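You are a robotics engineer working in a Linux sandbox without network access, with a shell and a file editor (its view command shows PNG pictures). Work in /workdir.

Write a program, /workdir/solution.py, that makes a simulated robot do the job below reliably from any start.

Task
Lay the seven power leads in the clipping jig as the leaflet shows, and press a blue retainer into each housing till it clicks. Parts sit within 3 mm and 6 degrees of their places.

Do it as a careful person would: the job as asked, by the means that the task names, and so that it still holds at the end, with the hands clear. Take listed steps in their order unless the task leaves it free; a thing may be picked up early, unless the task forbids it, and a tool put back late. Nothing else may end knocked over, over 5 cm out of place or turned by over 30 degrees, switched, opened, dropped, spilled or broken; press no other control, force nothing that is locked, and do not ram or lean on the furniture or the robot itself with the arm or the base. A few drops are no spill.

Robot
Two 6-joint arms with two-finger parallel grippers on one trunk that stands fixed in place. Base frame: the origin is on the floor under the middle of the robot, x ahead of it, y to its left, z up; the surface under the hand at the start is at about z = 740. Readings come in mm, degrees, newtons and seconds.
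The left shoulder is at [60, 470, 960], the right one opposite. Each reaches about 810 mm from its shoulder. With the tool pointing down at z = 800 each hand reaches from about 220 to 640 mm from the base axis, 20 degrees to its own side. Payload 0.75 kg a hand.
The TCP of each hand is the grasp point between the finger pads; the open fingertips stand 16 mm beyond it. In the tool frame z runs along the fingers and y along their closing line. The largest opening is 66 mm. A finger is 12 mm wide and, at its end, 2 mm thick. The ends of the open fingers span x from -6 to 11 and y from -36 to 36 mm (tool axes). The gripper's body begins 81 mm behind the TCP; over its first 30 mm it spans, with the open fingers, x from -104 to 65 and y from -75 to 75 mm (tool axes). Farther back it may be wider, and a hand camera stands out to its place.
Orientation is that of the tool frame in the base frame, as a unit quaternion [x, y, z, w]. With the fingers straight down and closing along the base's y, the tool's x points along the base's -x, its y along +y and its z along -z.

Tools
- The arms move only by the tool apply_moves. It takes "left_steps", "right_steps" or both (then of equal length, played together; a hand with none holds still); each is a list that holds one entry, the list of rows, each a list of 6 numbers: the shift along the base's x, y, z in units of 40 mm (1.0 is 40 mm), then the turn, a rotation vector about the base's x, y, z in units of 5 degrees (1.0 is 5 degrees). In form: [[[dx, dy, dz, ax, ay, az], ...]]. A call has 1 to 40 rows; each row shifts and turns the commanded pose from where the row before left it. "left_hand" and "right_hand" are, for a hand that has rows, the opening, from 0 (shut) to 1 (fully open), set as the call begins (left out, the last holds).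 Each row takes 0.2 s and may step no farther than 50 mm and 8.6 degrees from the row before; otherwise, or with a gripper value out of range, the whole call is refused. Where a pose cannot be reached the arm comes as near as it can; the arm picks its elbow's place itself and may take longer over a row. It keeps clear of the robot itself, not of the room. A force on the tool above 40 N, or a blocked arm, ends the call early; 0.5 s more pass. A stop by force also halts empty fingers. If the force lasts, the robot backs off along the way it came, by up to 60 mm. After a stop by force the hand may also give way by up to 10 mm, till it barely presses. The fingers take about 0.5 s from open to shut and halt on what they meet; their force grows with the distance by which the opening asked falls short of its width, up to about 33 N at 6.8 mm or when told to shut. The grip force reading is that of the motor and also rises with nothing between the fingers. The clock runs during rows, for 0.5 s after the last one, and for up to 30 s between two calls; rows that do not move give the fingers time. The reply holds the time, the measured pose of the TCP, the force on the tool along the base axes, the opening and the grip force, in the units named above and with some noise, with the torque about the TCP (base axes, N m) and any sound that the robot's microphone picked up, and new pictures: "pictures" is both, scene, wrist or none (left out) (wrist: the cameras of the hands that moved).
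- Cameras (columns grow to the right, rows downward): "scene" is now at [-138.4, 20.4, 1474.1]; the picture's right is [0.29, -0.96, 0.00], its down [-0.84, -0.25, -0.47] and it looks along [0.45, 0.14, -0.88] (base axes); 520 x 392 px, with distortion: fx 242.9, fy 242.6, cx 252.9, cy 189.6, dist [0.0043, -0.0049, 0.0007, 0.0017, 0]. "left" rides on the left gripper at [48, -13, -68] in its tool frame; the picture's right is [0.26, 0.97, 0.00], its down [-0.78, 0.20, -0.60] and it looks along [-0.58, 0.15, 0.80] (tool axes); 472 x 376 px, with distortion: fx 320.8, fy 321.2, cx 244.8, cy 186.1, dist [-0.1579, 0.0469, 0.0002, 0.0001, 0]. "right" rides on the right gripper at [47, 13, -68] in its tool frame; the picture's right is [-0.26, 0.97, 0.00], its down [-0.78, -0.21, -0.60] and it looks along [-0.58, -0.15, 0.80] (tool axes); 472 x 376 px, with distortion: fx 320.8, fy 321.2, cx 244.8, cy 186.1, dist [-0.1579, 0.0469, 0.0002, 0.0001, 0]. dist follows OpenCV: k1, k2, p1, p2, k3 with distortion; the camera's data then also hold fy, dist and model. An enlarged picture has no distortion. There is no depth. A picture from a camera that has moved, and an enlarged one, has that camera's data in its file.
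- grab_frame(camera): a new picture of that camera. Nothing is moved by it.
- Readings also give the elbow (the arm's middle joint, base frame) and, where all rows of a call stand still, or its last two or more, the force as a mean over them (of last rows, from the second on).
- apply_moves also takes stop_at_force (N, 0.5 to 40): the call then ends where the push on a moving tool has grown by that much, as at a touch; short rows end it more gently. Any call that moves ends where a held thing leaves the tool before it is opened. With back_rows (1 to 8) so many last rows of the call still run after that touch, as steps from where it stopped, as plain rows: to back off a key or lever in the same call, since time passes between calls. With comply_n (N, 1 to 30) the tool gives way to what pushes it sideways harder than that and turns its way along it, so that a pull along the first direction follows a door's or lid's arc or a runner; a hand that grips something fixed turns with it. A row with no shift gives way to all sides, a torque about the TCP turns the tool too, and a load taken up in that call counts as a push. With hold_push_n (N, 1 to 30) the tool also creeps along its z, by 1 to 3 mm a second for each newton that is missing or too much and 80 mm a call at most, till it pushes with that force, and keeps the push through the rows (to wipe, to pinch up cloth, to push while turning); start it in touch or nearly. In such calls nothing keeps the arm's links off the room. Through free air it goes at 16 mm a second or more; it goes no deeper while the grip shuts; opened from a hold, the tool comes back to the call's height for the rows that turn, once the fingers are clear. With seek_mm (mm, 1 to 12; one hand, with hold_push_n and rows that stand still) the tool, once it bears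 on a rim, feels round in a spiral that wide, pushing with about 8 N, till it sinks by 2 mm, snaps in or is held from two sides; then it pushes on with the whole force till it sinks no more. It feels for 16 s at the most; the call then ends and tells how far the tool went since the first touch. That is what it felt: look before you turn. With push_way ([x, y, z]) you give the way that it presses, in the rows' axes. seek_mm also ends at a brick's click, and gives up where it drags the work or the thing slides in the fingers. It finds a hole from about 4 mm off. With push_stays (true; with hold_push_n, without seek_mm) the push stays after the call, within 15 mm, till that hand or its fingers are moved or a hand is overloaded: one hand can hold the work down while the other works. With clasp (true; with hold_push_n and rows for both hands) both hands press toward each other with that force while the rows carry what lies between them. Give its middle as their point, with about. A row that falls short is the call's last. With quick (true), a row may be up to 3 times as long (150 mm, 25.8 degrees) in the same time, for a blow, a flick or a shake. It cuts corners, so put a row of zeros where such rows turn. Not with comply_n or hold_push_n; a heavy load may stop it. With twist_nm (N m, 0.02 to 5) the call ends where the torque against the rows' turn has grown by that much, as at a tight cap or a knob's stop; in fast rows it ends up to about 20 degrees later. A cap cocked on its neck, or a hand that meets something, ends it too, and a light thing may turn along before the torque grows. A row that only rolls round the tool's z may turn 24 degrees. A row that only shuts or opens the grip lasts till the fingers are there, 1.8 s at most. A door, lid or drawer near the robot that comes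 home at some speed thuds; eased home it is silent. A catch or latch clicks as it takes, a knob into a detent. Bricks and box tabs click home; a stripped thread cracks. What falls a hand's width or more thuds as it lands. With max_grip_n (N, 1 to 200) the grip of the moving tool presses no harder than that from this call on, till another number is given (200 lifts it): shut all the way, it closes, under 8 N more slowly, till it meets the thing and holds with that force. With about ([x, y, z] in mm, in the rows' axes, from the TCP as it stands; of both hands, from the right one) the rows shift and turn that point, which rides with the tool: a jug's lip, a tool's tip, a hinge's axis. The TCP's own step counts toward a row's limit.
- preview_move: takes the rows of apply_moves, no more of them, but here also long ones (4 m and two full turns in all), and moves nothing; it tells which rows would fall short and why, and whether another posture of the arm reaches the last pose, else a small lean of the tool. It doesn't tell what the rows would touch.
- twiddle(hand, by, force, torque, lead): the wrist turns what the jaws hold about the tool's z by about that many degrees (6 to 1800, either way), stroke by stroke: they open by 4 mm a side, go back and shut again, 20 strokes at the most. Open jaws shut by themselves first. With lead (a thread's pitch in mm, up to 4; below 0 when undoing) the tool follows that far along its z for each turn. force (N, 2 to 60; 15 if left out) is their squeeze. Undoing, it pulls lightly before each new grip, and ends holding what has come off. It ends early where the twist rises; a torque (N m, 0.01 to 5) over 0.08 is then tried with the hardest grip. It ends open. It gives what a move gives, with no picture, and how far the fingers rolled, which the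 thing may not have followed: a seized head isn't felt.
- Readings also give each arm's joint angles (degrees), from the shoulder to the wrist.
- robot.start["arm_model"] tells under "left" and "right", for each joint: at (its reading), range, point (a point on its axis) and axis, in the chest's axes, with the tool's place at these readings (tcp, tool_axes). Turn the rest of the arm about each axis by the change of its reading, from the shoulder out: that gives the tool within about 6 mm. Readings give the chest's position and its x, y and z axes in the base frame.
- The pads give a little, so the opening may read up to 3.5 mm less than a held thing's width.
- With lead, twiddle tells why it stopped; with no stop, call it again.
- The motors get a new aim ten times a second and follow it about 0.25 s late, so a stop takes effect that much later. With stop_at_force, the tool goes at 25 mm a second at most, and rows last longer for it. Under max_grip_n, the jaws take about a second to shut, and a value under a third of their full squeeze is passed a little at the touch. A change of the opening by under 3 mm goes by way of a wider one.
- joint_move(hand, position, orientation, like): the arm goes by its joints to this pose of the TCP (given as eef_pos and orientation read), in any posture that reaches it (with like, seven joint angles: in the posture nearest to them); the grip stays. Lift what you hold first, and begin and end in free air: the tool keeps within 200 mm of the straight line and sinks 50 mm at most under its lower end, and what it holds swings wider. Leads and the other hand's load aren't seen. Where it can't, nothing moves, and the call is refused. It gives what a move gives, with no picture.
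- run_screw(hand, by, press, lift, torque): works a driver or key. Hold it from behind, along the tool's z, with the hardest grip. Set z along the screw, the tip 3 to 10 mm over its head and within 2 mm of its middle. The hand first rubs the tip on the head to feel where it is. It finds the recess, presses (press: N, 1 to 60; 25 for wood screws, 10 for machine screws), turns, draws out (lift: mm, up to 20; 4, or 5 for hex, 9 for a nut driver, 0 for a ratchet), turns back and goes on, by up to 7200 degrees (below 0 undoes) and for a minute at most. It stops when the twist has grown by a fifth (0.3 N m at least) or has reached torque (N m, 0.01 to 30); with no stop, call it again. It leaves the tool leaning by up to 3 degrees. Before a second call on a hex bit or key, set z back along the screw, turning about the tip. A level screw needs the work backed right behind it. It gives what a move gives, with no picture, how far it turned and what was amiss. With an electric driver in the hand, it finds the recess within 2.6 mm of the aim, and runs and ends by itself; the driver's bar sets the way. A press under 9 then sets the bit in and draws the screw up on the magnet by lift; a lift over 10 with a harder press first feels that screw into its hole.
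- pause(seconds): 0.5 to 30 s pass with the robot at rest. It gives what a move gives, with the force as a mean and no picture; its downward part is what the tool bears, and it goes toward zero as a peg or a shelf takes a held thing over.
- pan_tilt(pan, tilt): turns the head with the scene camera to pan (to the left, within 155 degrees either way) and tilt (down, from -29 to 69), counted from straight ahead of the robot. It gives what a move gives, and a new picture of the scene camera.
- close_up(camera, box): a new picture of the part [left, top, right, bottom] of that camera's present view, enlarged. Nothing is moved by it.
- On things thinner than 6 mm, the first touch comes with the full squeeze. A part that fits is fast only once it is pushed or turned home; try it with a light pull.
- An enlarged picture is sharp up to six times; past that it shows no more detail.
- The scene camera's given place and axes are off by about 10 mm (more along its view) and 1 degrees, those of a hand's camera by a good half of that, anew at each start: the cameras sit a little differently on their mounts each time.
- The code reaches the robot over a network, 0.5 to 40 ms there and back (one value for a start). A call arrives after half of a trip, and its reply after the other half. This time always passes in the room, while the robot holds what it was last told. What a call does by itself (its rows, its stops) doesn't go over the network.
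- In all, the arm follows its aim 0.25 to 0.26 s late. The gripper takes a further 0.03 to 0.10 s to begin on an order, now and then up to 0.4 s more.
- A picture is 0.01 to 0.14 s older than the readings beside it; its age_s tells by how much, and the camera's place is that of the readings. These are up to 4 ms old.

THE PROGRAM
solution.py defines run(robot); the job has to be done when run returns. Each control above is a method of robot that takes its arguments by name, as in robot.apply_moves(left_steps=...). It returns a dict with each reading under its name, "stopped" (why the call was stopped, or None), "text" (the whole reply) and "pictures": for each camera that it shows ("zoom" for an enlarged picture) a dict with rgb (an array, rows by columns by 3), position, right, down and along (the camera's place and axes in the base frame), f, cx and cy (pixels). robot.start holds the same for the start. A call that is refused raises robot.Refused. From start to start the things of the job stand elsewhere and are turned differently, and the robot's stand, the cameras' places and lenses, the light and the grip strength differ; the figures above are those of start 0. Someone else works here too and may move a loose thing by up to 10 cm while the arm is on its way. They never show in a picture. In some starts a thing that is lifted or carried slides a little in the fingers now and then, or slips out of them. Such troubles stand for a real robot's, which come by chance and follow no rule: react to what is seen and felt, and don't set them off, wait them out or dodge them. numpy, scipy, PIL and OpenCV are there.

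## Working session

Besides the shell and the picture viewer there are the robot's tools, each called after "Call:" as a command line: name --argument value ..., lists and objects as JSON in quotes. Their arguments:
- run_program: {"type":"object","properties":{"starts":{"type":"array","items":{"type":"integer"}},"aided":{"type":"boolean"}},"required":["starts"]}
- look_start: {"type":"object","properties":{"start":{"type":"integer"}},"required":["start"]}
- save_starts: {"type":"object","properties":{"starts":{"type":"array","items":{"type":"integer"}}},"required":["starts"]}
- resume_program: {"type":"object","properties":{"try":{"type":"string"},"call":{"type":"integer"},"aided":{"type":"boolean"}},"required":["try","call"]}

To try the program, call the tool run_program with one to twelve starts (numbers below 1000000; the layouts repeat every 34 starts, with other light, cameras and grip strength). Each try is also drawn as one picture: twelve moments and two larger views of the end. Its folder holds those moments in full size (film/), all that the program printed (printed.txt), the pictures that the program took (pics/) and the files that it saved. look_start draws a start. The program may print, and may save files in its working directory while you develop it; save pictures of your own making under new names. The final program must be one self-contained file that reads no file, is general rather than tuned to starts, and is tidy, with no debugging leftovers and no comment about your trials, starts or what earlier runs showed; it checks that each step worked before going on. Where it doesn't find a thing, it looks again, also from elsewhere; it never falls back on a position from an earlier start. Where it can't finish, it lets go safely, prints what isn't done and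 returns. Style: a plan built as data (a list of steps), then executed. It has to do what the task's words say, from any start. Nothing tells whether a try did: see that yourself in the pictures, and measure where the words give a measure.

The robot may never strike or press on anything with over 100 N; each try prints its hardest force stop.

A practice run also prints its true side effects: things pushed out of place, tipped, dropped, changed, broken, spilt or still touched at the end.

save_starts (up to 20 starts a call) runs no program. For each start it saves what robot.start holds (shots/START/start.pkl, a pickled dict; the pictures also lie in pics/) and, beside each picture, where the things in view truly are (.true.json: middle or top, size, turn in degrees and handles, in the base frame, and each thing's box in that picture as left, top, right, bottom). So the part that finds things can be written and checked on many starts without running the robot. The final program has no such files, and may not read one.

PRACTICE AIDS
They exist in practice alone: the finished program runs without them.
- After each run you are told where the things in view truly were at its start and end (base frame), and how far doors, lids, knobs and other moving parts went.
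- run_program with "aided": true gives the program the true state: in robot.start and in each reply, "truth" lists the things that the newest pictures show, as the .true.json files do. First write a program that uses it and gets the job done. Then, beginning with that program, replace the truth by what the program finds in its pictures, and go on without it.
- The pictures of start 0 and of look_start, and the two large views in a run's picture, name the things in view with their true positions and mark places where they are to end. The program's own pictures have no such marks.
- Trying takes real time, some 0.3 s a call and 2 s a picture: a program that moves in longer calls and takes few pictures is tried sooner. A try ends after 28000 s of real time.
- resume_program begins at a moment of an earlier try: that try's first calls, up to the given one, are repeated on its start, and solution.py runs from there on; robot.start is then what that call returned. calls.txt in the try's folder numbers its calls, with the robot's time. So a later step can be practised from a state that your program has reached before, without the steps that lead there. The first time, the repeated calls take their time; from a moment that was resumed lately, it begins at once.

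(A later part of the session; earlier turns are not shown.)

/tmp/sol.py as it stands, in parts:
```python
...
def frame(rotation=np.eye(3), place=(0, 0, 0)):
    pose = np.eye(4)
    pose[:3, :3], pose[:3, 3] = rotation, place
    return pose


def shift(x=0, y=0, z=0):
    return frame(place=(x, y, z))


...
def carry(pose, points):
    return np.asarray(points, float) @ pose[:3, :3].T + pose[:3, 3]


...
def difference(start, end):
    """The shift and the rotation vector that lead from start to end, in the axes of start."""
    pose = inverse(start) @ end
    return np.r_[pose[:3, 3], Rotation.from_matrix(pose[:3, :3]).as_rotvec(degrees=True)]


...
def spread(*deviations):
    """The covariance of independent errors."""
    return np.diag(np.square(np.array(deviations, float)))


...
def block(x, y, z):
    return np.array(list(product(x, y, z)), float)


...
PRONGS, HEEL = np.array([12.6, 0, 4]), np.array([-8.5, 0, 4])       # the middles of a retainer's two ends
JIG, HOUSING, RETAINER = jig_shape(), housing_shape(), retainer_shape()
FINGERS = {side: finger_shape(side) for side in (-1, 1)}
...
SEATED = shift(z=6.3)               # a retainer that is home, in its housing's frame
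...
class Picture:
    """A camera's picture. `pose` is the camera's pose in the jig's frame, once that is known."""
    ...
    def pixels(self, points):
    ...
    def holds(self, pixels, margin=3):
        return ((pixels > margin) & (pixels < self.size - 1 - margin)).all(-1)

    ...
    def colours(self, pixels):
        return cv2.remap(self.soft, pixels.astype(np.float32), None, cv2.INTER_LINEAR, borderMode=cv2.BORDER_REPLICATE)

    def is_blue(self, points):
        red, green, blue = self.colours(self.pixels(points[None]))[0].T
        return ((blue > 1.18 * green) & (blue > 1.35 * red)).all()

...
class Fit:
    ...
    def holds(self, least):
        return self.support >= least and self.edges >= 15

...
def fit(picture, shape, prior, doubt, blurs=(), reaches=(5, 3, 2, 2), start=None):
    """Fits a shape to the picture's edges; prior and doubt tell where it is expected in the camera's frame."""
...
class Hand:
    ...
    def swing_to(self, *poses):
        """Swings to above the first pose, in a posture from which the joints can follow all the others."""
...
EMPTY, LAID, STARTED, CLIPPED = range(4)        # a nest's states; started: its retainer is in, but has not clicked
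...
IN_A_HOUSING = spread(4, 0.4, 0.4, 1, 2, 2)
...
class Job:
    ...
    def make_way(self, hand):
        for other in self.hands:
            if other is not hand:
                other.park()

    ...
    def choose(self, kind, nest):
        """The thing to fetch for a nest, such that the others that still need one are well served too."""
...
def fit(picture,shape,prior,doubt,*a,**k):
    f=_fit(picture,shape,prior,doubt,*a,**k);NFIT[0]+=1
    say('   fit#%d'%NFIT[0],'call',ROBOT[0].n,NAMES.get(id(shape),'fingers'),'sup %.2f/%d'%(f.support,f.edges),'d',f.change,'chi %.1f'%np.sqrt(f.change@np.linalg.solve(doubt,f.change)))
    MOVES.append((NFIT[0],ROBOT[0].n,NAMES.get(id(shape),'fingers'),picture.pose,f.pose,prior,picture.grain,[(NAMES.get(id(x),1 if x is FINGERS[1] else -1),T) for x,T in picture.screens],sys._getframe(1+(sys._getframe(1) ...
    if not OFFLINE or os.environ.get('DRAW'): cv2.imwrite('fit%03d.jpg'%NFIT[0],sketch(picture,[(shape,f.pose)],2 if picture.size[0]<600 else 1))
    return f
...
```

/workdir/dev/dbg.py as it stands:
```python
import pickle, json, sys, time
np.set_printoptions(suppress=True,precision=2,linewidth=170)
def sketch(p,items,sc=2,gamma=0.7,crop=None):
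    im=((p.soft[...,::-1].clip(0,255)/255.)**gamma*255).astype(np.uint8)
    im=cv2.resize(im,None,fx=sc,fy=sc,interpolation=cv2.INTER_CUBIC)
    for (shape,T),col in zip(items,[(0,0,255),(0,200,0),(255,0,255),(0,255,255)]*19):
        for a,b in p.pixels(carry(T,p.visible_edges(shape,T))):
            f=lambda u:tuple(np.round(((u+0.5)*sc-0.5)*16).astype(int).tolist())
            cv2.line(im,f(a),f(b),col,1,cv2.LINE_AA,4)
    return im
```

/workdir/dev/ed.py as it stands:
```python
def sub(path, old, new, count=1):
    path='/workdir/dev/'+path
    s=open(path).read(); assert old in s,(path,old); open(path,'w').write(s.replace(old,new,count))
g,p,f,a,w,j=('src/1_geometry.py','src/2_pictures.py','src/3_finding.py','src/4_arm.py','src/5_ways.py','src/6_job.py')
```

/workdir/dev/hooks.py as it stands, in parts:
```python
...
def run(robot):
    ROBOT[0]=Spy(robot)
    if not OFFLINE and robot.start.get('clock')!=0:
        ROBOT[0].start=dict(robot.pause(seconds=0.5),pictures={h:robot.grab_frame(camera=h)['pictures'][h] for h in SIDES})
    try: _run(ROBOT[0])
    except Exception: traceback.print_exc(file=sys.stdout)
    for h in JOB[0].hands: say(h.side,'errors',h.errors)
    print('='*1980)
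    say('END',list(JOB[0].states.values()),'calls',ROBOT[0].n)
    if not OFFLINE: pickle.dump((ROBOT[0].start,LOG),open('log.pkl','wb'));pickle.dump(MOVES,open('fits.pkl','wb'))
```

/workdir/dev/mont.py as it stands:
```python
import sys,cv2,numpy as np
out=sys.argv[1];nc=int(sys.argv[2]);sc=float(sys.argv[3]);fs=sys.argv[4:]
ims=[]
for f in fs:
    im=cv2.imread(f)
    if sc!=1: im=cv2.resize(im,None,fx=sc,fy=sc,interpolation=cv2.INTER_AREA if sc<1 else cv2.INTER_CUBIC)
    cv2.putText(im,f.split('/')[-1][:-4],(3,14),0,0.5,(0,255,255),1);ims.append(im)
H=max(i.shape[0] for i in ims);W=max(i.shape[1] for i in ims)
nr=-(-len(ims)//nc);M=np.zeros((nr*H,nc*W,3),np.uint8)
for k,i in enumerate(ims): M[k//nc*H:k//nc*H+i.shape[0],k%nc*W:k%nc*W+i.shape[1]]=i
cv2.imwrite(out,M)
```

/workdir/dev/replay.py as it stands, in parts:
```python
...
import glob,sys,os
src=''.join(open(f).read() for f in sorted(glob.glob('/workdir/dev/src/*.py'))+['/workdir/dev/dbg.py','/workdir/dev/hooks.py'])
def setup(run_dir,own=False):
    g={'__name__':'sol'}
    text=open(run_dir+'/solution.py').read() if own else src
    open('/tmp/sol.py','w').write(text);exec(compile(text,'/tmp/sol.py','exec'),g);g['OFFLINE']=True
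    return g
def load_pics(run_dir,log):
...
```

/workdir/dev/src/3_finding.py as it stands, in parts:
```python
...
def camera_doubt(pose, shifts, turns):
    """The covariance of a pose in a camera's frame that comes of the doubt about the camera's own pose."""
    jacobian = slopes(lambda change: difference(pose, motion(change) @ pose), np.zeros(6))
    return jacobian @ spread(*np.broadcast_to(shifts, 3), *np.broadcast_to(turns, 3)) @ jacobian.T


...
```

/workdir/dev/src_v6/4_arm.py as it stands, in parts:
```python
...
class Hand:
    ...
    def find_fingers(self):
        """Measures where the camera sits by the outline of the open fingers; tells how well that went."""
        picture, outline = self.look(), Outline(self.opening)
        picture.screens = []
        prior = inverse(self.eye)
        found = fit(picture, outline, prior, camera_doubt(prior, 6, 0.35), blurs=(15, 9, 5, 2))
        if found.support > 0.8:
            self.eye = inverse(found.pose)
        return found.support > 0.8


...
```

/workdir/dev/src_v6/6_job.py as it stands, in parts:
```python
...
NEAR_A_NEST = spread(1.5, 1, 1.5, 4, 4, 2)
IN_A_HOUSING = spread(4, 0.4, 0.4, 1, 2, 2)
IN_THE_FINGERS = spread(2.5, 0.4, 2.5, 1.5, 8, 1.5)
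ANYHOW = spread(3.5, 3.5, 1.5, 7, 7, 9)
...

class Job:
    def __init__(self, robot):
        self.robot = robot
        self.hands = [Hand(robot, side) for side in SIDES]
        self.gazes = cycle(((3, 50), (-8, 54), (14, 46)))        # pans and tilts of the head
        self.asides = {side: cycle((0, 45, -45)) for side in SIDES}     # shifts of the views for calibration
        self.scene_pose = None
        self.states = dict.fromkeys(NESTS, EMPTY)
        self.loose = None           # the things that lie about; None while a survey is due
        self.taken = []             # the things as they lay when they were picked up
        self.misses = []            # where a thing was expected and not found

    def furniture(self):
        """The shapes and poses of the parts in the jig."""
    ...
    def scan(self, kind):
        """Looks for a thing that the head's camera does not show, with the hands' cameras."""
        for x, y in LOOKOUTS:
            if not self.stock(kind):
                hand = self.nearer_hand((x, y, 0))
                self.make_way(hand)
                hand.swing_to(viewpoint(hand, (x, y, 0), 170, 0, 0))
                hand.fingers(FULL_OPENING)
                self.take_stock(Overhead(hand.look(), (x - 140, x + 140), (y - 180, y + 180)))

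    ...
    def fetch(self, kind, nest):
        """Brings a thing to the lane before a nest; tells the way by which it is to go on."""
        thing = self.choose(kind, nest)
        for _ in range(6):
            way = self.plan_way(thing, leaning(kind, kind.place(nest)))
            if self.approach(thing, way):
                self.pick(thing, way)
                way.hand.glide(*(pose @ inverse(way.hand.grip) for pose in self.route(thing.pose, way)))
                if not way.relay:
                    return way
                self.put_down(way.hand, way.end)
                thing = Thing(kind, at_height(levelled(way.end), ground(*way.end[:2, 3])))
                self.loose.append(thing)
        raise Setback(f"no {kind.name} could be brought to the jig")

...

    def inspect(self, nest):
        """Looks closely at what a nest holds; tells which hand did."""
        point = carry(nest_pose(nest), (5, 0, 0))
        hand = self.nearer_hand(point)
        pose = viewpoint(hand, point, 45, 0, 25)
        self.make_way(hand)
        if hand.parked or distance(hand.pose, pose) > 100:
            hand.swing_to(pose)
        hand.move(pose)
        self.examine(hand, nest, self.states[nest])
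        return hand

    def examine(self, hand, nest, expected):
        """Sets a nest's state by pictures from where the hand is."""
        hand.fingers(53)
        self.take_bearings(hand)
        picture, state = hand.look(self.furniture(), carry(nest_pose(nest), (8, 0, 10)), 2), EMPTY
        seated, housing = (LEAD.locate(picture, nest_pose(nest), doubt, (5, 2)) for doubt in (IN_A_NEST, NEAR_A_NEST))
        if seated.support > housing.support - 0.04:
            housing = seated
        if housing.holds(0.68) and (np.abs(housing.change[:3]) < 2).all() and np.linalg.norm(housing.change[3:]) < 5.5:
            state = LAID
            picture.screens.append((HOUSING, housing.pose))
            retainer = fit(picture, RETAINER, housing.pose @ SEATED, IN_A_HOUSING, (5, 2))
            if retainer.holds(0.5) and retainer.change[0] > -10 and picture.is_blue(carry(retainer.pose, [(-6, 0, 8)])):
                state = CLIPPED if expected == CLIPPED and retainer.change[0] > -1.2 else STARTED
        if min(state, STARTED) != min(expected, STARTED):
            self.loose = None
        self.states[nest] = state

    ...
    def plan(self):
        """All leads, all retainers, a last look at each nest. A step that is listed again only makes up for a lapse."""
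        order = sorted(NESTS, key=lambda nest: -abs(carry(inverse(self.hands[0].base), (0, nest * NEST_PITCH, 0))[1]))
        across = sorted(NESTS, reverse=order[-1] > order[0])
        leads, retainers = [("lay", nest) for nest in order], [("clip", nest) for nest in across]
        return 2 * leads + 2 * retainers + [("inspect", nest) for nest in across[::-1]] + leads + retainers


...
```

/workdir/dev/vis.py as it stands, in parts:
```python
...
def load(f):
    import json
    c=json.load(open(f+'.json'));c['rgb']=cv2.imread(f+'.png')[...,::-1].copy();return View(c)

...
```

```bash
cd /workdir/dev; cat > e1.py <<'EOF'
from ed import *
sub(a,'camera_doubt(prior, 6, 0.35)','camera_doubt(prior, (6, 6, 12), (0.5, 0.5, 1.2))')
EOF
python3 e1.py; grep -v '^=' ../runs/028_start75/printed.txt | cut -c1-170 | awk '$1>533 || $1+0==0' | grep -v ' mv ' | head -90
```

```text
   0.0 survey call 0
 533.3    fit#216 call 489 jig sup 0.89/276 d [ 0.26 -0.64  0.05 -0.1  -0.    0.  ] chi 1.4
 533.3    fit#217 call 490 hou sup 0.89/102 d [ 0.11 -0.35  0.03  0.04 -0.17 -0.05] chi 1.3
 533.3    fit#218 call 490 hou sup 0.92/106 d [-0.08 -0.36  0.16  0.34 -0.64 -0.01] chi 0.4
 533.3    fit#219 call 490 ret sup 0.96/28 d [ 0.4  -0.04 -0.06  0.07 -3.3   0.26] chi 1.7
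 533.3 examined 3 3 
 533.3 clip -3 call 490
 533.3 clip -2 call 490
 533.3 clip -1 call 490
 533.3 clip 0 call 490
 533.3 clip 1 call 490
 533.3 clip 2 call 490
 533.3 clip 3 call 490
 533.3 inspect 3 call 490
 536.7    fit#220 call 493 jig sup 0.85/172 d [ 0.04  0.19 -0.2   0.01  0.02  0.04] chi 0.4
 536.7    fit#221 call 494 hou sup 0.95/63 d [ 0.05 -0.39  0.02  0.02 -0.15  0.02] chi 1.2
 536.7    fit#222 call 494 hou sup 0.94/68 d [-0.33 -0.45  0.22  0.06 -0.56  0.21] chi 0.6
 536.7    fit#223 call 494 ret sup 1.00/25 d [ 0.4  -0.25 -0.08  0.16 -3.38  0.76] chi 1.9
 536.7 examined 3 3 
 536.7 inspect 2 call 494
 539.9    fit#224 call 497 jig sup 0.80/238 d [ 0.15  0.13 -0.01 -0.02 -0.01  0.04] chi 0.4
 539.9    fit#225 call 498 hou sup 0.97/60 d [ 0.07 -0.18  0.02  0.01 -0.07 -0.1 ] chi 0.6
 539.9    fit#226 call 498 hou sup 1.00/65 d [-0.19 -0.27  0.35 -0.05 -0.9   0.01] chi 0.4
 539.9    fit#227 call 498 ret sup 1.00/6 d [ 7.92  0.    0.09 -0.01  0.34  0.04] chi 2.0
 539.9 examined 2 1 EXPECTED 3
 539.9 inspect 1 call 498
 543.3    fit#228 call 501 jig sup 0.84/307 d [ 0.19 -0.02 -0.5  -0.03 -0.   -0.  ] chi 1.1
 543.3    fit#229 call 502 hou sup 0.98/62 d [ 0.34 -0.12  0.04  0.   -0.16  0.03] chi 1.2
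 543.3    fit#230 call 502 hou sup 0.84/61 d [-0.53 -0.14 -0.53  0.05 -3.12  0.08] chi 0.9
 543.3    fit#231 call 502 ret sup 1.00/25 d [ 0.38 -0.26 -0.07  0.18 -3.35  0.79] chi 1.9
 543.3 examined 1 3 
 543.3 inspect 0 call 502
 546.8    fit#232 call 505 jig sup 0.81/333 d [-0.07 -0.23 -0.06 -0.05 -0.01 -0.02] chi 0.5
 546.8    fit#233 call 506 hou sup 0.97/66 d [ 0.06  0.56  0.02 -0.02 -0.08 -0.01] chi 1.5
 546.8    fit#234 call 506 hou sup 0.83/66 d [-0.69  0.61 -0.43  0.21 -3.4  -0.03] chi 1.2
 546.8    fit#235 call 506 ret sup 0.96/25 d [ 0.55 -0.19 -0.1   0.16 -3.5   0.52] chi 1.9
 546.8 examined 0 3 
 546.8 inspect -1 call 506
 555.7    fit#236 call 512 jig sup 0.92/230 d [ 0.15 -0.08 -0.44  0.03  0.02 -0.04] chi 0.9
 555.7    fit#237 call 513 hou sup 0.99/69 d [ 0.49  0.5   0.04 -0.03 -0.13 -0.01] chi 1.8
 555.7    fit#238 call 513 hou sup 0.99/70 d [ 0.43  0.5   0.09 -0.13 -0.31 -0.08] chi 0.6
 555.7    fit#239 call 513 ret sup 1.00/26 d [ 0.66 -0.03 -0.14  0.03 -3.66 -0.01] chi 1.9
 555.7 examined -1 3 
 555.7 inspect -2 call 513
 558.9    fit#240 call 516 jig sup 0.85/196 d [ 0.22 -0.28  0.17 -0.05 -0.04  0.01] chi 0.8
 558.9    fit#241 call 517 hou sup 1.00/71 d [ 0.26  0.49  0.03 -0.03 -0.14  0.09] chi 1.5
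 558.9    fit#242 call 517 hou sup 1.00/71 d [ 0.33  0.49 -0.01 -0.08 -0.42  0.04] chi 0.6
 558.9    fit#243 call 517 ret sup 1.00/26 d [ 0.73 -0.01 -0.14 -0.03 -3.7  -0.02] chi 1.9
 558.9 examined -2 3 
 558.9 inspect -3 call 517
 562.4    fit#244 call 520 jig sup 0.76/136 d [-0.08  0.04 -0.06  0.01  0.01 -0.01] chi 0.3
 562.4    fit#245 call 521 hou sup 0.99/71 d [-0.41 -0.15 -0.01  0.01 -0.17  1.14] chi 1.7
 562.4    fit#246 call 521 hou sup 0.99/76 d [-0.21 -0.14 -0.19  0.16 -0.66  1.22] chi 0.7
 562.4    fit#247 call 521 ret sup 1.00/26 d [ 0.6  -0.07 -0.08  0.01 -3.71  0.22] chi 1.9
 562.4 examined -3 3 
 562.4 lay 3 call 521
 562.4 lay -3 call 521
 562.4 lay 2 call 521
 562.4 lay -2 call 521
 562.4 lay 1 call 521
 562.4 lay -1 call 521
 562.4 lay 0 call 521
 562.4 clip -3 call 521
 562.4 clip -2 call 521
 562.4 clip -1 call 521
 562.4 clip 0 call 521
 562.4 clip 1 call 521
 562.4 clip 2 call 521
 562.4 survey call 521
 566.3    sight lead 0.95(-36,40,0) 0.95(-36,119,0) 0.94(-35,80,0) 0.94(-36,-121,2) 0.94(-35,-1,2) 0.92(-36,-39,0) 0.92(-36,-80,2)
 566.3    sight retainer 0.59(-33,-48,-2) 0.58(-33,-88,0) 0.58(-33,-9,90) 0.57(-32,-128,-11) 0.57(-33,33,-8) 0.57(-33,127,7)
 566.3 insert 2 call 530
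 571.1    sight lead 0.93(-38,78,0) 0.93(-37,39,0) 0.92(-38,0,-2) 0.92(-37,118,0) 0.81(-38,-41,2)
 571.1    sight retainer 0.60(-39,123,71)
 573.6    sight lead
 573.6    sight retainer
 576.3    sight lead
 576.3    sight retainer
 578.6    sight lead 0.85(-35,118,0)
 578.6    sight retainer
 583.2    sight lead
 583.2    sight retainer
 585.5    sight lead
 585.5    sight retainer
 590.2    sight lead
 590.2    sight retainer
 595.9    sight lead
 595.9    sight retainer
clip: no loose retainer is to be seen
 595.9 recover call 557
```

```bash
cd /workdir/dev; grep -v '^=' ../runs/028_start75/printed.txt | cut -c1-170 | awk '$1>595' | grep -v 'sight' | tail -48; python3 mont.py /tmp/m.png 3 0.5 ../runs/028_start75/fit{227,231}.jpg $(ls ../runs/028_start75/fit*.jpg | tail -1)
```

```text
 661.0    fit#288 call 628 ret sup 0.38/71 d [-7.6   4.28  0.24 -0.51 -5.8  -8.33] chi 2.5
 661.0    fit#289 call 628 ret sup 0.40/70 d [ -7.76   5.55   4.21   2.98   2.75 -18.39] chi 2.9
 661.0    fit#290 call 628 ret sup 0.53/85 d [ -3.89   6.83   0.81   2.32  -0.96 -11.27] chi 2.4
 661.0    fit#291 call 628 ret sup 0.76/54 d [-3.94  3.66  6.1   7.67 -5.1  -4.16] chi 2.8
 661.0    fit#292 call 628 ret sup 0.53/74 d [ 4.02 -3.16 -0.6   4.78  6.49  5.25] chi 2.0
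 661.0    fit#293 call 628 ret sup 0.61/92 d [-2.09  7.06  6.99 -0.52 -5.14  5.76] chi 3.4
 661.0    fit#294 call 628 ret sup 0.49/104 d [ 3.7   5.17 -1.1  -6.07  3.38  8.7 ] chi 2.4
 661.0    fit#295 call 628 ret sup 0.30/56 d [ 1.56  3.43  0.92  0.49 12.04  5.3 ] chi 2.0
 661.0    fit#296 call 628 ret sup 0.33/42 d [ 3.48 -2.45 -1.37  3.76  2.07 -9.19] chi 1.7
 661.0    fit#297 call 628 ret sup 0.41/41 d [-2.07 -1.34 -1.04  5.55 -4.41 10.2 ] chi 1.7
 661.0    fit#298 call 628 ret sup 0.37/73 d [-4.56  3.09  0.2  -3.32  1.68 15.48] chi 2.4
 661.0    fit#299 call 628 ret sup 0.90/31 d [  2.46   8.41   4.93   2.67  -3.92 -20.2 ] chi 3.7
 661.0    fit#300 call 628 ret sup 0.46/59 d [ 2.84  4.05  1.45 -3.81  1.55  5.21] chi 1.7
 661.0    fit#301 call 628 ret sup 0.45/66 d [-10.69   2.6    4.18   3.22   2.06 -12.07] chi 3.2
 661.0    fit#302 call 628 ret sup 0.41/58 d [-2.7   3.23 -2.89 -5.21 -2.74 -7.55] chi 2.1
 661.0    fit#303 call 628 ret sup 0.58/55 d [ 4.86  7.4  -3.04 -7.59 -0.13 15.69] chi 3.5
 661.0    fit#304 call 628 ret sup 0.82/33 d [ 4.01 -3.47  2.72  4.77 -2.33 -5.5 ] chi 2.3
 661.0    fit#305 call 628 ret sup 0.45/65 d [-4.54 -2.53 -1.24  7.03  4.26 -3.06] chi 2.1
 661.0    fit#306 call 628 ret sup 0.64/112 d [ 12.72   1.69   3.68  -5.75   6.35 -11.88] chi 3.2
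 661.0    fit#307 call 628 ret sup 0.39/72 d [ 6.3   1.67 -1.1  -4.19  5.18 -6.13] chi 2.3
 661.0    fit#308 call 628 ret sup 0.43/72 d [ 1.49 -8.18  0.69  3.32  0.51 -7.45] chi 2.4
 661.0    fit#309 call 628 ret sup 0.43/100 d [ -0.54 -13.32   5.18  -0.43   1.39 -24.63] chi 4.2
 661.0    fit#310 call 628 ret sup 0.48/85 d [ -0.22   1.51  -2.42   1.27   3.76 -21.15] chi 2.5
 661.0    fit#311 call 628 ret sup 0.44/63 d [ 5.42 -2.87 -1.18  1.35  7.98 14.97] chi 2.8
 661.0    fit#312 call 628 ret sup 0.46/56 d [-3.93  0.37  5.91 -5.62 -1.91 -4.3 ] chi 2.5
 661.0    fit#313 call 628 ret sup 0.56/115 d [ 13.48 -11.12   6.39  10.81   1.63 -20.36] chi 4.5
 661.0    fit#314 call 629 ret sup 0.87/23 d [ 1.58 -0.73  2.01  0.76 -2.55  0.44] chi 2.2
 661.0    fit#315 call 629 ret sup 0.88/25 d [-2.91 -0.44  1.85  0.04  0.02 -0.09] chi 1.2
 661.0    measured [-33.89  79.73   6.57   0.04   0.02   5.52]
 661.0    spotted [-33.89  79.73   6.57   0.04   0.02   5.52] True
 669.4   mv l tip [-48.3  78.2  24.4] err [-0.5 -0.1  1. ] b [-0.  -0.1  0.4] F [-6.  7.  3.] w 29.9
 669.4    fit#316 call 631 ret sup 0.74/53 d [-3.46  0.48  2.06  4.04 -7.99 -0.93] chi 2.9
 669.4    fit#317 call 631 ret sup 0.93/45 d [-0.91 -0.96 -0.25  0.26 -0.24 -3.19] chi 1.9
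 669.4    measured [-38.22  78.86   8.38   0.27  -0.23   1.11]
 671.2   mv l tip [-45.9  79.   12. ] err [ 0.1  0.3 -0.1] b [-0.3 -0.2  0.9] F [ 0. -1.  2.] w 29.9
 674.3   mv l tip [-45.9  78.3  29.4] err [-0.3 -1.1 -1.4] b [-0.3  0.   0.9] F [ 2. -3. -5.] w 18.7 held [-38.2  78.1  25.8   0.1  -0.3   0.7]
 674.3    fit#318 call 635 ret sup 0.57/49 d [-6.38 -0.37  6.95  0.27 -8.76 -1.28] chi 4.1
clip: the retainer is not seen in the fingers
 674.3 recover call 635
 675.4   mv l tip [-45.2  79.1  30.5] err [ 0.6  0.4 -1.2] b [-0.4 -0.6  0.1] F [-3.  3.  1.] w 18.7 held [-37.6  79.2  26.8   0.2  -0.3   1. ]
 677.3   mv l tip [-45.2  79.2  13.9] err [0.  0.1 1.9] b [-0.4 -0.6  0.1] F [-2.  1.  6.] w 18.7 held [-37.6  79.4  10.3   0.2  -0.4   1.1]
 681.2   mv l tip [-62.   80.6  49.7] err [ 0.1  1.7 -0.5] b [-0.4 -0.6  0.1] F [ 6. -6. -5.] w 33.8
 681.2 clip 3 call 640
 682.8   mv l tip [-61.6  80.   80.9] err [ 0.5 -0.6  0.9] b [-0.4  0.3 -0.2] F [ 2. -1. -4.] w 33.8
not done: nest 6 from the right lacks its retainer
 684.7 left errors [-16.93   9.7   -0.66  -0.08   0.05   0.38   0.26  -0.16  -0.31  -1.9   -1.71   1.34   0.01  -0.02  -0.04   0.21   2.97   0.7   -0.37   0.38   0.18   0
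 684.7 right errors [-5.22 -0.2  -0.18 -0.   -0.02 -0.32 -0.36 -0.06  0.13  2.74  0.98 -0.17 -0.03  0.03 -0.06  0.08  1.23  0.69  0.21  0.2   0.06 -0.  ]
 684.7 END [3, 3, 3, 3, 3, 1, 3] calls 642
```

View /tmp/m.png

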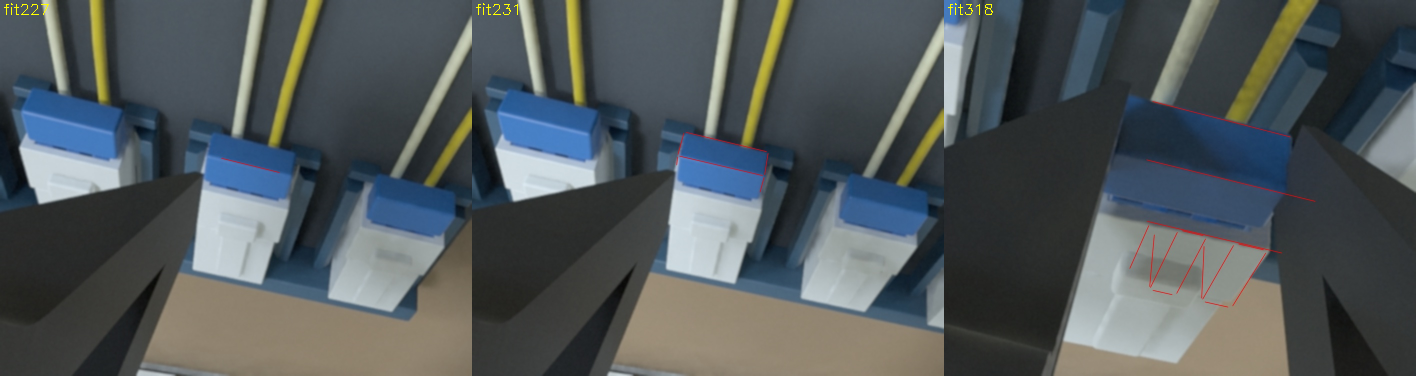

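```bash
cd /workdir/dev; cat > rec.py <<'EOF'
"""recorded fits, with their pictures"""
import sys,glob,pickle,numpy as np,cv2
from replay import *
g=setup('');globals().update({k:v for k,v in g.items() if k[0]!='_'});g['fit']=fit=g['_fit']
np.set_printoptions(suppress=True,precision=1,linewidth=190)
SH={'jig':JIG,'hou':HOUSING,'ret':RETAINER,1:FINGERS[1],-1:FINGERS[-1]}
def records(dirs,want):
    for d in dirs:
        try: start,log=pickle.load(open(d+'/log.pkl','rb'));fits=pickle.load(open(d+'/fits.pkl','rb'))
        except Exception as e: continue
        load_pics(d,log);good=[x for x in log if not isinstance(x[2],str)]
        for f in fits:
            if len(f)<10 or not want(f): continue
            n,k,r=good[f[1]-1];p=Picture(list(r['pictures'].values())[0])
            p.pose,p.grain,p.screens=f[3],f[6],[(SH[a],T) for a,T in f[7]]
            yield d,f,p
EOF
cat > t_seat.py <<'EOF'
from rec import *
for d,f,p in records(sys.argv[1:],lambda f:f[2]=='ret' and f[8]=='examine'):
    prior=f[5];old=difference(prior,f[4])[0]
    fs=[fit(p,RETAINER,prior@shift(x),spread(1.5,0.4,0.4,1,2,2),(5,2)) for x in(0,-3,-6,-9)]
    b=max(fs,key=lambda o:o.merit);x=difference(prior,b.pose)[0]
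    print(d[-11:],f[0],'old %.2f %.1f'%(f[9],old),'new %.2f/%d %.1f'%(b.support,b.edges,x),'blue',int(p.is_blue(carry(b.pose,[(-6,0,8)]))),'seatblue',int(p.is_blue(carry(prior,[(-6,-5,8),(-6,5,8)]))),*['| %.2f %.1f'%(o.merit,difference(prior,o.pose)[0]) for o in fs],flush=True)
EOF
(python3 t_seat.py ../runs/028_* > /tmp/a.txt & python3 t_seat.py ../runs/02[567]_* > /tmp/b.txt; wait); cat /tmp/a.txt /tmp/b.txt > /tmp/o.txt; wc -l /tmp/o.txt; awk '{print "blue",$10,"seatblue",$12,"x",int($8+100.5)-100, ($7+0>=0.5?"ok":"low"), ($7+0>=0.8?"high":"")}' /tmp/o.txt | sort | uniq -c
```

```text
535 /tmp/o.txt
     12 blue 0 seatblue 0 x -1 ok 
      9 blue 0 seatblue 0 x -1 ok high
      4 blue 0 seatblue 0 x -10 ok 
      1 blue 0 seatblue 0 x -10 ok high
      1 blue 0 seatblue 0 x -11 low 
      2 blue 0 seatblue 0 x -11 ok 
      1 blue 0 seatblue 0 x -12 ok 
      3 blue 0 seatblue 0 x -2 ok 
      2 blue 0 seatblue 0 x -3 ok 
      8 blue 0 seatblue 0 x -5 ok 
     17 blue 0 seatblue 0 x -7 ok 
      1 blue 0 seatblue 0 x -8 low 
     11 blue 0 seatblue 0 x -8 ok 
      2 blue 0 seatblue 0 x -9 ok 
     10 blue 0 seatblue 0 x 0 ok 
      6 blue 0 seatblue 0 x 0 ok high
     16 blue 0 seatblue 0 x 1 ok 
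     21 blue 0 seatblue 0 x 1 ok high
     19 blue 0 seatblue 0 x 2 ok 
      9 blue 0 seatblue 0 x 2 ok high
     26 blue 0 seatblue 0 x 3 ok 
      3 blue 0 seatblue 0 x 3 ok high
      1 blue 0 seatblue 0 x 4 ok 
      2 blue 0 seatblue 0 x 4 ok high
      1 blue 0 seatblue 0 x 5 ok high
      1 blue 1 seatblue 1 x -1 ok 
      5 blue 1 seatblue 1 x -1 ok high
      1 blue 1 seatblue 1 x -2 ok high
      1 blue 1 seatblue 1 x -5 ok 
      1 blue 1 seatblue 1 x -8 ok 
      2 blue 1 seatblue 1 x -8 ok high
      1 blue 1 seatblue 1 x -9 ok 
      5 blue 1 seatblue 1 x -9 ok high
      1 blue 1 seatblue 1 x 0 ok 
    141 blue 1 seatblue 1 x 0 ok high
    188 blue 1 seatblue 1 x 1 ok high
```

```bash
cd /workdir/dev; awk '$10==1 && ($8<-0.4 || $7+0<0.85 || $4<0.8 || ($5-$8)^2>0.5)' /tmp/o.txt | cut -c1-150
```

```text
028_start68 147 old 0.69 0.7 new 0.82/61 -9.2 blue 1 seatblue 1 | 0.57 0.5 | 0.65 0.0 | 0.39 -2.1 | 0.68 -9.2
028_start72 263 old 0.96 0.1 new 0.95/39 -0.8 blue 1 seatblue 1 | 0.75 0.1 | 0.76 -0.8 | 0.49 -1.2 | 0.41 -9.8
028_start75 227 old 1.00 7.9 new 1.00/25 0.5 blue 1 seatblue 1 | 0.77 0.5 | 0.75 -0.1 | 0.45 -1.6 | 0.37 -9.5
028_start75 251 old 1.00 8.2 new 1.00/24 0.6 blue 1 seatblue 1 | 0.76 0.6 | 0.74 0.2 | 0.42 -0.9 | 0.33 -9.4
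028_start75 285 old 1.00 8.2 new 1.00/24 0.5 blue 1 seatblue 1 | 0.76 0.5 | 0.71 -0.1 | 0.55 -1.2 | 0.30 -9.5
028_start78 157 old 0.77 -5.0 new 0.75/48 -4.8 blue 1 seatblue 1 | 0.55 -4.6 | 0.56 -4.8 | 0.55 -5.4 | 0.44 -6.2
028_start78 210 old 0.71 0.6 new 0.91/45 -0.7 blue 1 seatblue 1 | 0.70 -0.2 | 0.73 -0.7 | 0.60 -1.2 | 0.42 -9.2
028_start78 278 old 0.79 0.2 new 0.75/28 0.1 blue 1 seatblue 1 | 0.56 0.1 | 0.52 -0.6 | 0.41 -1.3 | 0.49 -9.3
028_start80 123 old 0.96 0.4 new 0.83/64 -9.4 blue 1 seatblue 1 | 0.62 0.3 | 0.49 -0.1 | 0.52 -0.9 | 0.66 -9.4
028_start80 155 old 0.89 -0.0 new 0.82/28 -0.1 blue 1 seatblue 1 | 0.62 -0.1 | 0.52 -0.5 | 0.55 -1.2 | 0.51 -9.0
025_start10 142 old 0.88 0.7 new 1.00/39 -0.7 blue 1 seatblue 1 | 0.75 0.4 | 0.81 -0.7 | 0.64 -1.3 | 0.31 -9.5
025_start10 174 old 0.68 0.2 new 0.84/67 -9.3 blue 1 seatblue 1 | 0.49 0.2 | 0.56 -0.3 | 0.50 -1.0 | 0.68 -9.3
025_start10 222 old 0.79 0.6 new 0.83/65 -9.1 blue 1 seatblue 1 | 0.48 0.5 | 0.45 0.0 | 0.48 -0.9 | 0.64 -9.1
025_start42 159 old 0.77 -8.4 new 0.77/62 -8.2 blue 1 seatblue 1 | 0.54 2.3 | 0.46 1.4 | 0.57 -8.2 | 0.56 -9.1
025_start42 181 old 0.81 0.6 new 0.92/39 -1.9 blue 1 seatblue 1 | 0.49 0.4 | 0.61 -1.0 | 0.64 -1.9 | 0.48 -2.4
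025_start76 179 old 0.77 0.2 new 0.85/26 -0.1 blue 1 seatblue 1 | 0.65 -0.1 | 0.60 -0.9 | 0.41 -2.1 | 0.33 -3.4
025_start76 210 old 0.73 1.1 new 0.89/37 0.4 blue 1 seatblue 1 | 0.71 0.4 | 0.68 -1.1 | 0.40 -3.2 | 0.51 -3.6
025_start76 226 old 0.77 0.6 new 0.88/26 0.5 blue 1 seatblue 1 | 0.69 0.5 | 0.68 0.0 | 0.60 -2.1 | 0.60 -9.0
025_start76 278 old 0.70 -0.2 new 0.80/20 -0.3 blue 1 seatblue 1 | 0.57 -0.3 | 0.57 -0.8 | 0.48 -1.4 | 0.48 -9.1
/025_start8 167 old 0.93 -8.1 new 0.92/61 -7.7 blue 1 seatblue 1 | 0.32 2.2 | 0.32 1.1 | 0.73 -7.7 | 0.69 -9.0
/025_start8 172 old 0.86 0.6 new 0.91/45 -1.2 blue 1 seatblue 1 | 0.67 0.5 | 0.74 -1.2 | 0.50 -1.9 | 0.64 -9.2
/025_start8 204 old 0.85 0.4 new 0.82/39 -0.7 blue 1 seatblue 1 | 0.60 0.3 | 0.62 -0.7 | 0.56 -1.1 | 0.29 -9.3
/025_start8 256 old 0.68 0.4 new 0.70/66 -9.4 blue 1 seatblue 1 | 0.49 0.4 | 0.48 -0.1 | 0.45 -1.8 | 0.55 -9.4
026_start39 269 old 0.74 0.3 new 0.93/28 -0.2 blue 1 seatblue 1 | 0.57 0.5 | 0.48 0.1 | 0.59 -0.2 | 0.50 -9.5
026_start41 241 old 0.88 0.5 new 0.81/26 0.4 blue 1 seatblue 1 | 0.59 0.4 | 0.38 0.0 | 0.34 -0.4 | 0.32 -9.4
026_start41 273 old 0.93 0.7 new 0.88/65 -9.4 blue 1 seatblue 1 | 0.70 0.7 | 0.66 0.4 | 0.49 -0.2 | 0.72 -9.4
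027_start46 373 old 0.73 0.8 new 0.77/39 -0.9 blue 1 seatblue 1 | 0.45 0.6 | 0.58 -0.9 | 0.53 -1.6 | 0.33 -9.3
027_start47 355 old 0.86 0.7 new 0.82/28 0.4 blue 1 seatblue 1 | 0.62 0.4 | 0.61 -1.0 | 0.61 -1.9 | 0.38 -2.5
027_start49 281 old 0.75 0.4 new 0.81/59 -7.7 blue 1 seatblue 1 | 0.55 0.4 | 0.48 0.0 | 0.41 -0.3 | 0.67 -7.7
```

```bash
cd /workdir/dev; cat > t_seat.py <<'EOF'
from rec import *
for d,f,p in records(sys.argv[1:],lambda f:f[2]=='ret' and f[8]=='examine'):
    prior=f[5];old=difference(prior,f[4])[0]
    xs=np.arange(-16,6,0.25)
    pts=carry(prior,block(xs+HEEL[0],(-7,0,7),(0,))).reshape(len(xs),3,3)
    red,green,blue=p.colours(p.pixels(pts)).transpose(2,0,1)
    t=np.median((blue-red)/(blue+red+30),1)
    rise=t[4:]-t[:-4];i=rise.argmax()
    top=carry(prior,[(-4,-6,8),(-4,6,8)]);r,g_,b=p.colours(p.pixels(top[None]))[0].T
    o=fit(p,RETAINER,prior@shift(xs[i+2]),spread(1.5,0.4,0.4,1,2,2))
    print(d[-11:],f[0],'old %.2f %.1f'%(f[9],old),'onset %.2f %.2f'%(xs[i+2],rise[i]),'blue',int(p.is_blue(top)),'%.2f %.2f'%((b/g_).min(),(b/r).min()),'fit %.2f %.1f'%(o.support,difference(prior,o.pose)[0]),flush=True)
EOF
(python3 t_seat.py ../runs/028_* ../runs/02[12]_* > /tmp/a.txt & python3 t_seat.py ../runs/02[3-7]_* > /tmp/b.txt; wait); cat /tmp/a.txt /tmp/b.txt > /tmp/o.txt; wc -l /tmp/o.txt; python3 - <<'EOF'
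import numpy as np
L=[l.split() for l in open('/tmp/o.txt')]
A=np.array([[float(l[i]) for i in(3,4,6,7,9,10,11,13,14)] for l in L])
b=A[:,4]==1
np.set_printoptions(precision=2,suppress=True,linewidth=150)
for n,m in(('blue',b),('not',~b)):
    print(n,m.sum());print(np.percentile(A[m],(0,1,5,50,95,99,100),axis=0))
for l,a in zip(L,A):
    if a[4] and (abs(a[1]-a[2])>1 or a[2]<-0.8): print(*l)
EOF
```

```text
1028 /tmp/o.txt
blue 633
[[  0.64  -8.4  -10.25   0.17   1.     1.33   2.     0.64  -9.8 ]
 [  0.71  -2.84  -2.92   0.19   1.     1.43   2.21   0.71  -2.84]
 [  0.86  -0.2   -0.5    0.25   1.     1.5    2.38   0.82  -0.2 ]
 [  1.     0.6   -0.25   0.3    1.     1.62   2.9    1.     0.5 ]
 [  1.     0.8    0.25   0.36   1.     1.81   4.1    1.     0.7 ]
 [  1.     1.4    0.67   0.37   1.     1.89   4.6    1.     0.9 ]
 [  1.     8.2    2.     0.4    1.     1.96   4.91   1.     2.4 ]]
not 395
[[  0.    -2.3  -15.5    0.     0.     0.77   0.63   0.26 -16.6 ]
 [  0.     0.   -15.5    0.01   0.     0.78   0.72   0.29 -15.61]
 [  0.     0.   -14.5    0.01   0.     0.82   0.77   0.36 -14.63]
 [  0.58   4.5   -3.     0.02   0.     0.88   0.86   0.58  -2.7 ]
 [  0.91   7.9    4.75   0.04   0.     0.97   0.99   0.8    4.43]
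 [  1.     8.23   5.25   0.05   0.     1.02   1.07   0.88   5.6 ]
 [  1.    12.2    5.25   0.12   0.     1.04   1.32   0.96   5.8 ]]
028_start75 227 old 1.00 7.9 onset -0.25 0.28 blue 1 1.85 4.15 fit 1.00 0.4
028_start75 235 old 0.96 0.6 onset -0.50 0.26 blue 1 1.84 4.07 fit 0.96 0.4
028_start75 251 old 1.00 8.2 onset -0.25 0.28 blue 1 1.84 4.06 fit 1.00 0.6
028_start75 285 old 1.00 8.2 onset -0.25 0.28 blue 1 1.85 4.02 fit 1.00 0.5
028_start78 157 old 0.77 -5.0 onset -5.50 0.30 blue 1 1.63 2.92 fit 0.76 -5.3
/021_start1 209 old 1.00 0.8 onset -0.25 0.29 blue 1 1.66 3.17 fit 1.00 0.5
/021_start1 212 old 1.00 0.8 onset -0.25 0.30 blue 1 1.68 3.17 fit 1.00 0.5
021_start14 307 old 0.96 0.8 onset -0.25 0.31 blue 1 1.66 3.11 fit 0.96 0.7
022_start14 207 old 0.97 -2.9 onset -2.75 0.31 blue 1 1.72 3.93 fit 0.97 -2.9
023_start42 183 old 0.76 -6.2 onset -6.50 0.17 blue 1 1.66 3.03 fit 0.73 -7.1
023_start42 223 old 1.00 -1.7 onset -1.75 0.40 blue 1 1.69 3.43 fit 1.00 -1.7
023_start44 148 old 0.78 -3.4 onset -3.50 0.24 blue 1 1.58 2.44 fit 0.84 -2.7
/023_start8 175 old 0.90 -6.3 onset -6.75 0.20 blue 1 1.59 2.70 fit 0.82 -6.1
/023_start8 196 old 0.77 -2.7 onset -3.00 0.20 blue 1 1.53 2.37 fit 0.74 -2.9
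025_start10 234 old 1.00 0.6 onset -0.50 0.31 blue 1 1.73 3.24 fit 1.00 0.5
025_start38 247 old 1.00 0.6 onset -0.50 0.32 blue 1 1.60 2.82 fit 1.00 0.5
025_start42 159 old 0.77 -8.4 onset -10.25 0.31 blue 1 1.64 2.85 fit 0.82 -9.8
/025_start8 167 old 0.93 -8.1 onset -9.75 0.29 blue 1 1.59 2.67 fit 0.81 -9.2
/025_start8 264 old 1.00 0.8 onset -0.25 0.33 blue 1 1.59 2.87 fit 1.00 0.6
026_start37 284 old 0.96 0.3 onset -0.75 0.29 blue 1 1.82 3.65 fit 0.96 0.1
026_start37 300 old 1.00 0.3 onset -0.75 0.29 blue 1 1.78 3.40 fit 1.00 0.2
```

```bash
cd /workdir/dev; cat > e1.py <<'EOF'
from ed import *
sub(j,'''            state = LAID
            picture.screens.append((HOUSING, housing.pose))
            retainer = fit(picture, RETAINER, housing.pose @ SEATED, IN_A_HOUSING, (5, 2))
            if retainer.holds(0.5) and retainer.change[0] > -10 and picture.is_blue(carry(retainer.pose, [(-6, 0, 8)])):
                state = CLIPPED if expected == CLIPPED and retainer.change[0] > -1.2 else STARTED
''','''            gap = retainer_gap(picture, housing.pose @ SEATED)
            state = LAID if gap > 12 else CLIPPED if expected == CLIPPED and gap < 1.3 else STARTED
''')
sub(j,'''IN_A_HOUSING = spread(4, 0.4, 0.4, 1, 2, 2)
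''','')
sub(j,'''class Job:
''','''def retainer_gap(picture, seat):
    """How far a retainer is from home, told by where its blue begins; `seat` is in the camera's frame."""
    if not picture.is_blue(carry(seat, ((-4, -6, 8), (-4, 6, 8)))):
        return np.inf
    gaps = np.arange(16, -6, -0.25)
    points = carry(seat, block(HEEL[0] - gaps, (-7, 0, 7), (0,))).reshape(-1, 3, 3)
    red, _, blue = picture.colours(picture.pixels(points)).transpose(2, 0, 1)
    tint = np.median((blue - red) / (blue + red + 30), 1)
    return gaps[2 + (tint[4:] - tint[:-4]).argmax()]


class Job:
''')
sub(j,'''        self.misses = []            # where a thing was expected and not found
''','''        self.misses = []            # where a thing was expected and not found
        self.checked = set()        # the nests that have been looked at since anything was last handled
''')
sub(j,'''        thing = self.choose(kind, nest)
''','''        thing, self.checked = self.choose(kind, nest), set()
''')
sub(j,'''        self.make_way(hand)
        hand.swing_to(shift(-35, 0, 30) @ pose, pose)
''','''        self.make_way(hand)
        self.checked = set()
        hand.swing_to(shift(-35, 0, 30) @ pose, pose)
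''')
sub(j,'''    def inspect(self, nest):
''','''    def check(self, nest):
        if nest not in self.checked:
            self.inspect(nest)
            self.checked.add(nest)

    def inspect(self, nest):
''')
sub(j,'''        return 2 * leads + 2 * retainers + [("inspect", nest) for nest in across[::-1]] + leads + retainers
''','''        checks = [("check", nest) for nest in across[::-1]]
        return 2 * leads + 2 * retainers + 3 * (checks + leads + retainers) + checks
''')
sub('hooks.py',"print('='*1980)","print('='*2600)")
EOF
python3 e1.py; grep -v '^=' ../runs/028_start74/printed.txt | cut -c1-230 | awk '$1>70 && $1<125' | grep -v 'sight' | grep -v 'fit#' | head -60;  grep -h 'out of reach' ../runs/028_start74/printed.txt | head -1
```

```text
  70.8   mv l tip [-31.  119.6  19.3] err [-0.6 -0.2 -0.5] b [ 0.1 -0.1 -0.5] F [ 5. -6. -5.] w 21.0 held [-37.4 119.8   8.5  -0.   -0.1   0.1]
  72.2   mv l tip [-29.8 119.9  13.7] err [0.3 0.1 4.4] b [-0.3 -0.2 -0.8] F [-11.   7.  11.] w 21.0 held [-36.2 120.1   2.9  -0.1   0.    0.2]
  76.4   mv l tip [-45.9 121.1  50.2] err [ 0.7  1.2 -0.2] b [-0.3 -0.2 -0.8] F [ 7. -6. -5.] w 35.9
  77.3 examined 3 1 
  77.3 lay 2 call 71
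  77.3 approach left lead [-180.  276.   -8.    0.    0.  -21.] cost 2.5 grasp [  0. -30.   0.] skew 0 end [-36.  80.   0.   0.   0.   0.]  stretch 247 495 call 71
  81.1   mv l tip [-45.9 119.9  81.6] err [ 0.5 -1.2  1.6] b [ 0.2  0.5 -0.9] F [ 1. -1. -6.] w 52.9
  86.3   mv l tip [-206.9  291.7   37.2] err [-12.4  10.6  -6.2] b [0. 0. 0.] F [-2.  1.  1.] w 52.9
  86.3    measured [-181.21  274.     -6.46   -0.15   -0.22  -20.04]
  86.3    spotted [-181.21  274.     -6.46   -0.15   -0.22  -20.04] True
  88.5   !! left hand out of reach, approached as far as the arm can row 1 (row 1: the arm can't take that pose from this posture; short by 4.0 mm and 1.0 degrees)
  88.5 recover call 77
  88.5 lay 2 call 77
  88.5 survey call 77
  91.0   mv l tip [-206.8  290.9   78.7] err [ 0.1 -1.4 -1.3] b [0. 0. 0.] F [ 0.  0. -6.] w 31.9
  92.8 approach left lead [-180.  276.   -8.    0.    0.  -21.] cost 2.5 grasp [  0. -30.   0.] skew 0 end [-36.  80.   0.   0.   0.   0.]  stretch 247 495 call 86
 101.3   mv l tip [-204.9  292.2   37.6] err [-10.4  11.1  -5.8] b [0. 0. 0.] F [-1.  1.  2.] w 52.9
 101.3    measured [-180.93  273.93   -6.58   -0.25   -0.22  -19.56]
 101.3    spotted [-180.93  273.93   -6.58   -0.25   -0.22  -19.56] True
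 103.6   !! left hand out of reach, approached as far as the arm can row 1 (row 1: the arm can't take that pose from this posture; short by 4.0 mm and 1.0 degrees)
 103.6 recover call 91
 103.6 lay 2 call 91
 103.6 survey call 91
 106.2   mv l tip [-206.2  290.7   78.4] err [-1.  -1.1 -1.6] b [0. 0. 0.] F [ 1.  0. -6.] w 31.9
 107.9 approach left lead [-180.  276.   -8.    0.    0.  -21.] cost 2.5 grasp [  0. -30.   0.] skew 0 end [-36.  80.   0.   0.   0.   0.]  stretch 247 495 call 100
 116.7   mv l tip [-207.6  290.7   36.5] err [-13.1   9.7  -6.9] b [0. 0. 0.] F [-3.  2.  1.] w 52.9
 116.7    measured [-181.03  274.12   -6.82   -0.15   -0.2   -19.92]
 116.7    spotted [-181.03  274.12   -6.82   -0.15   -0.2   -19.92] True
 121.4   mv l tip [-180.   271.9   19.3] err [ 1.5 -2.4  0.7] b [-1.1  0.4 -0.1] F [-1.  1.  3.] w 31.9
 121.4    measured [-181.92  274.29   -8.68   -0.09   -0.24  -20.09]
 123.0   mv l tip [-175.9  273.3    3.7] err [-0.6  1.4 -0.5] b [-0.3 -0.7  0.2] F [-2.  0.  5.] w 31.9
  88.5   !! left hand out of reach, approached as far as the arm can row 1 (row 1: the arm can't take that pose from this posture; short by 4.0 mm and 1.0 degrees)
```

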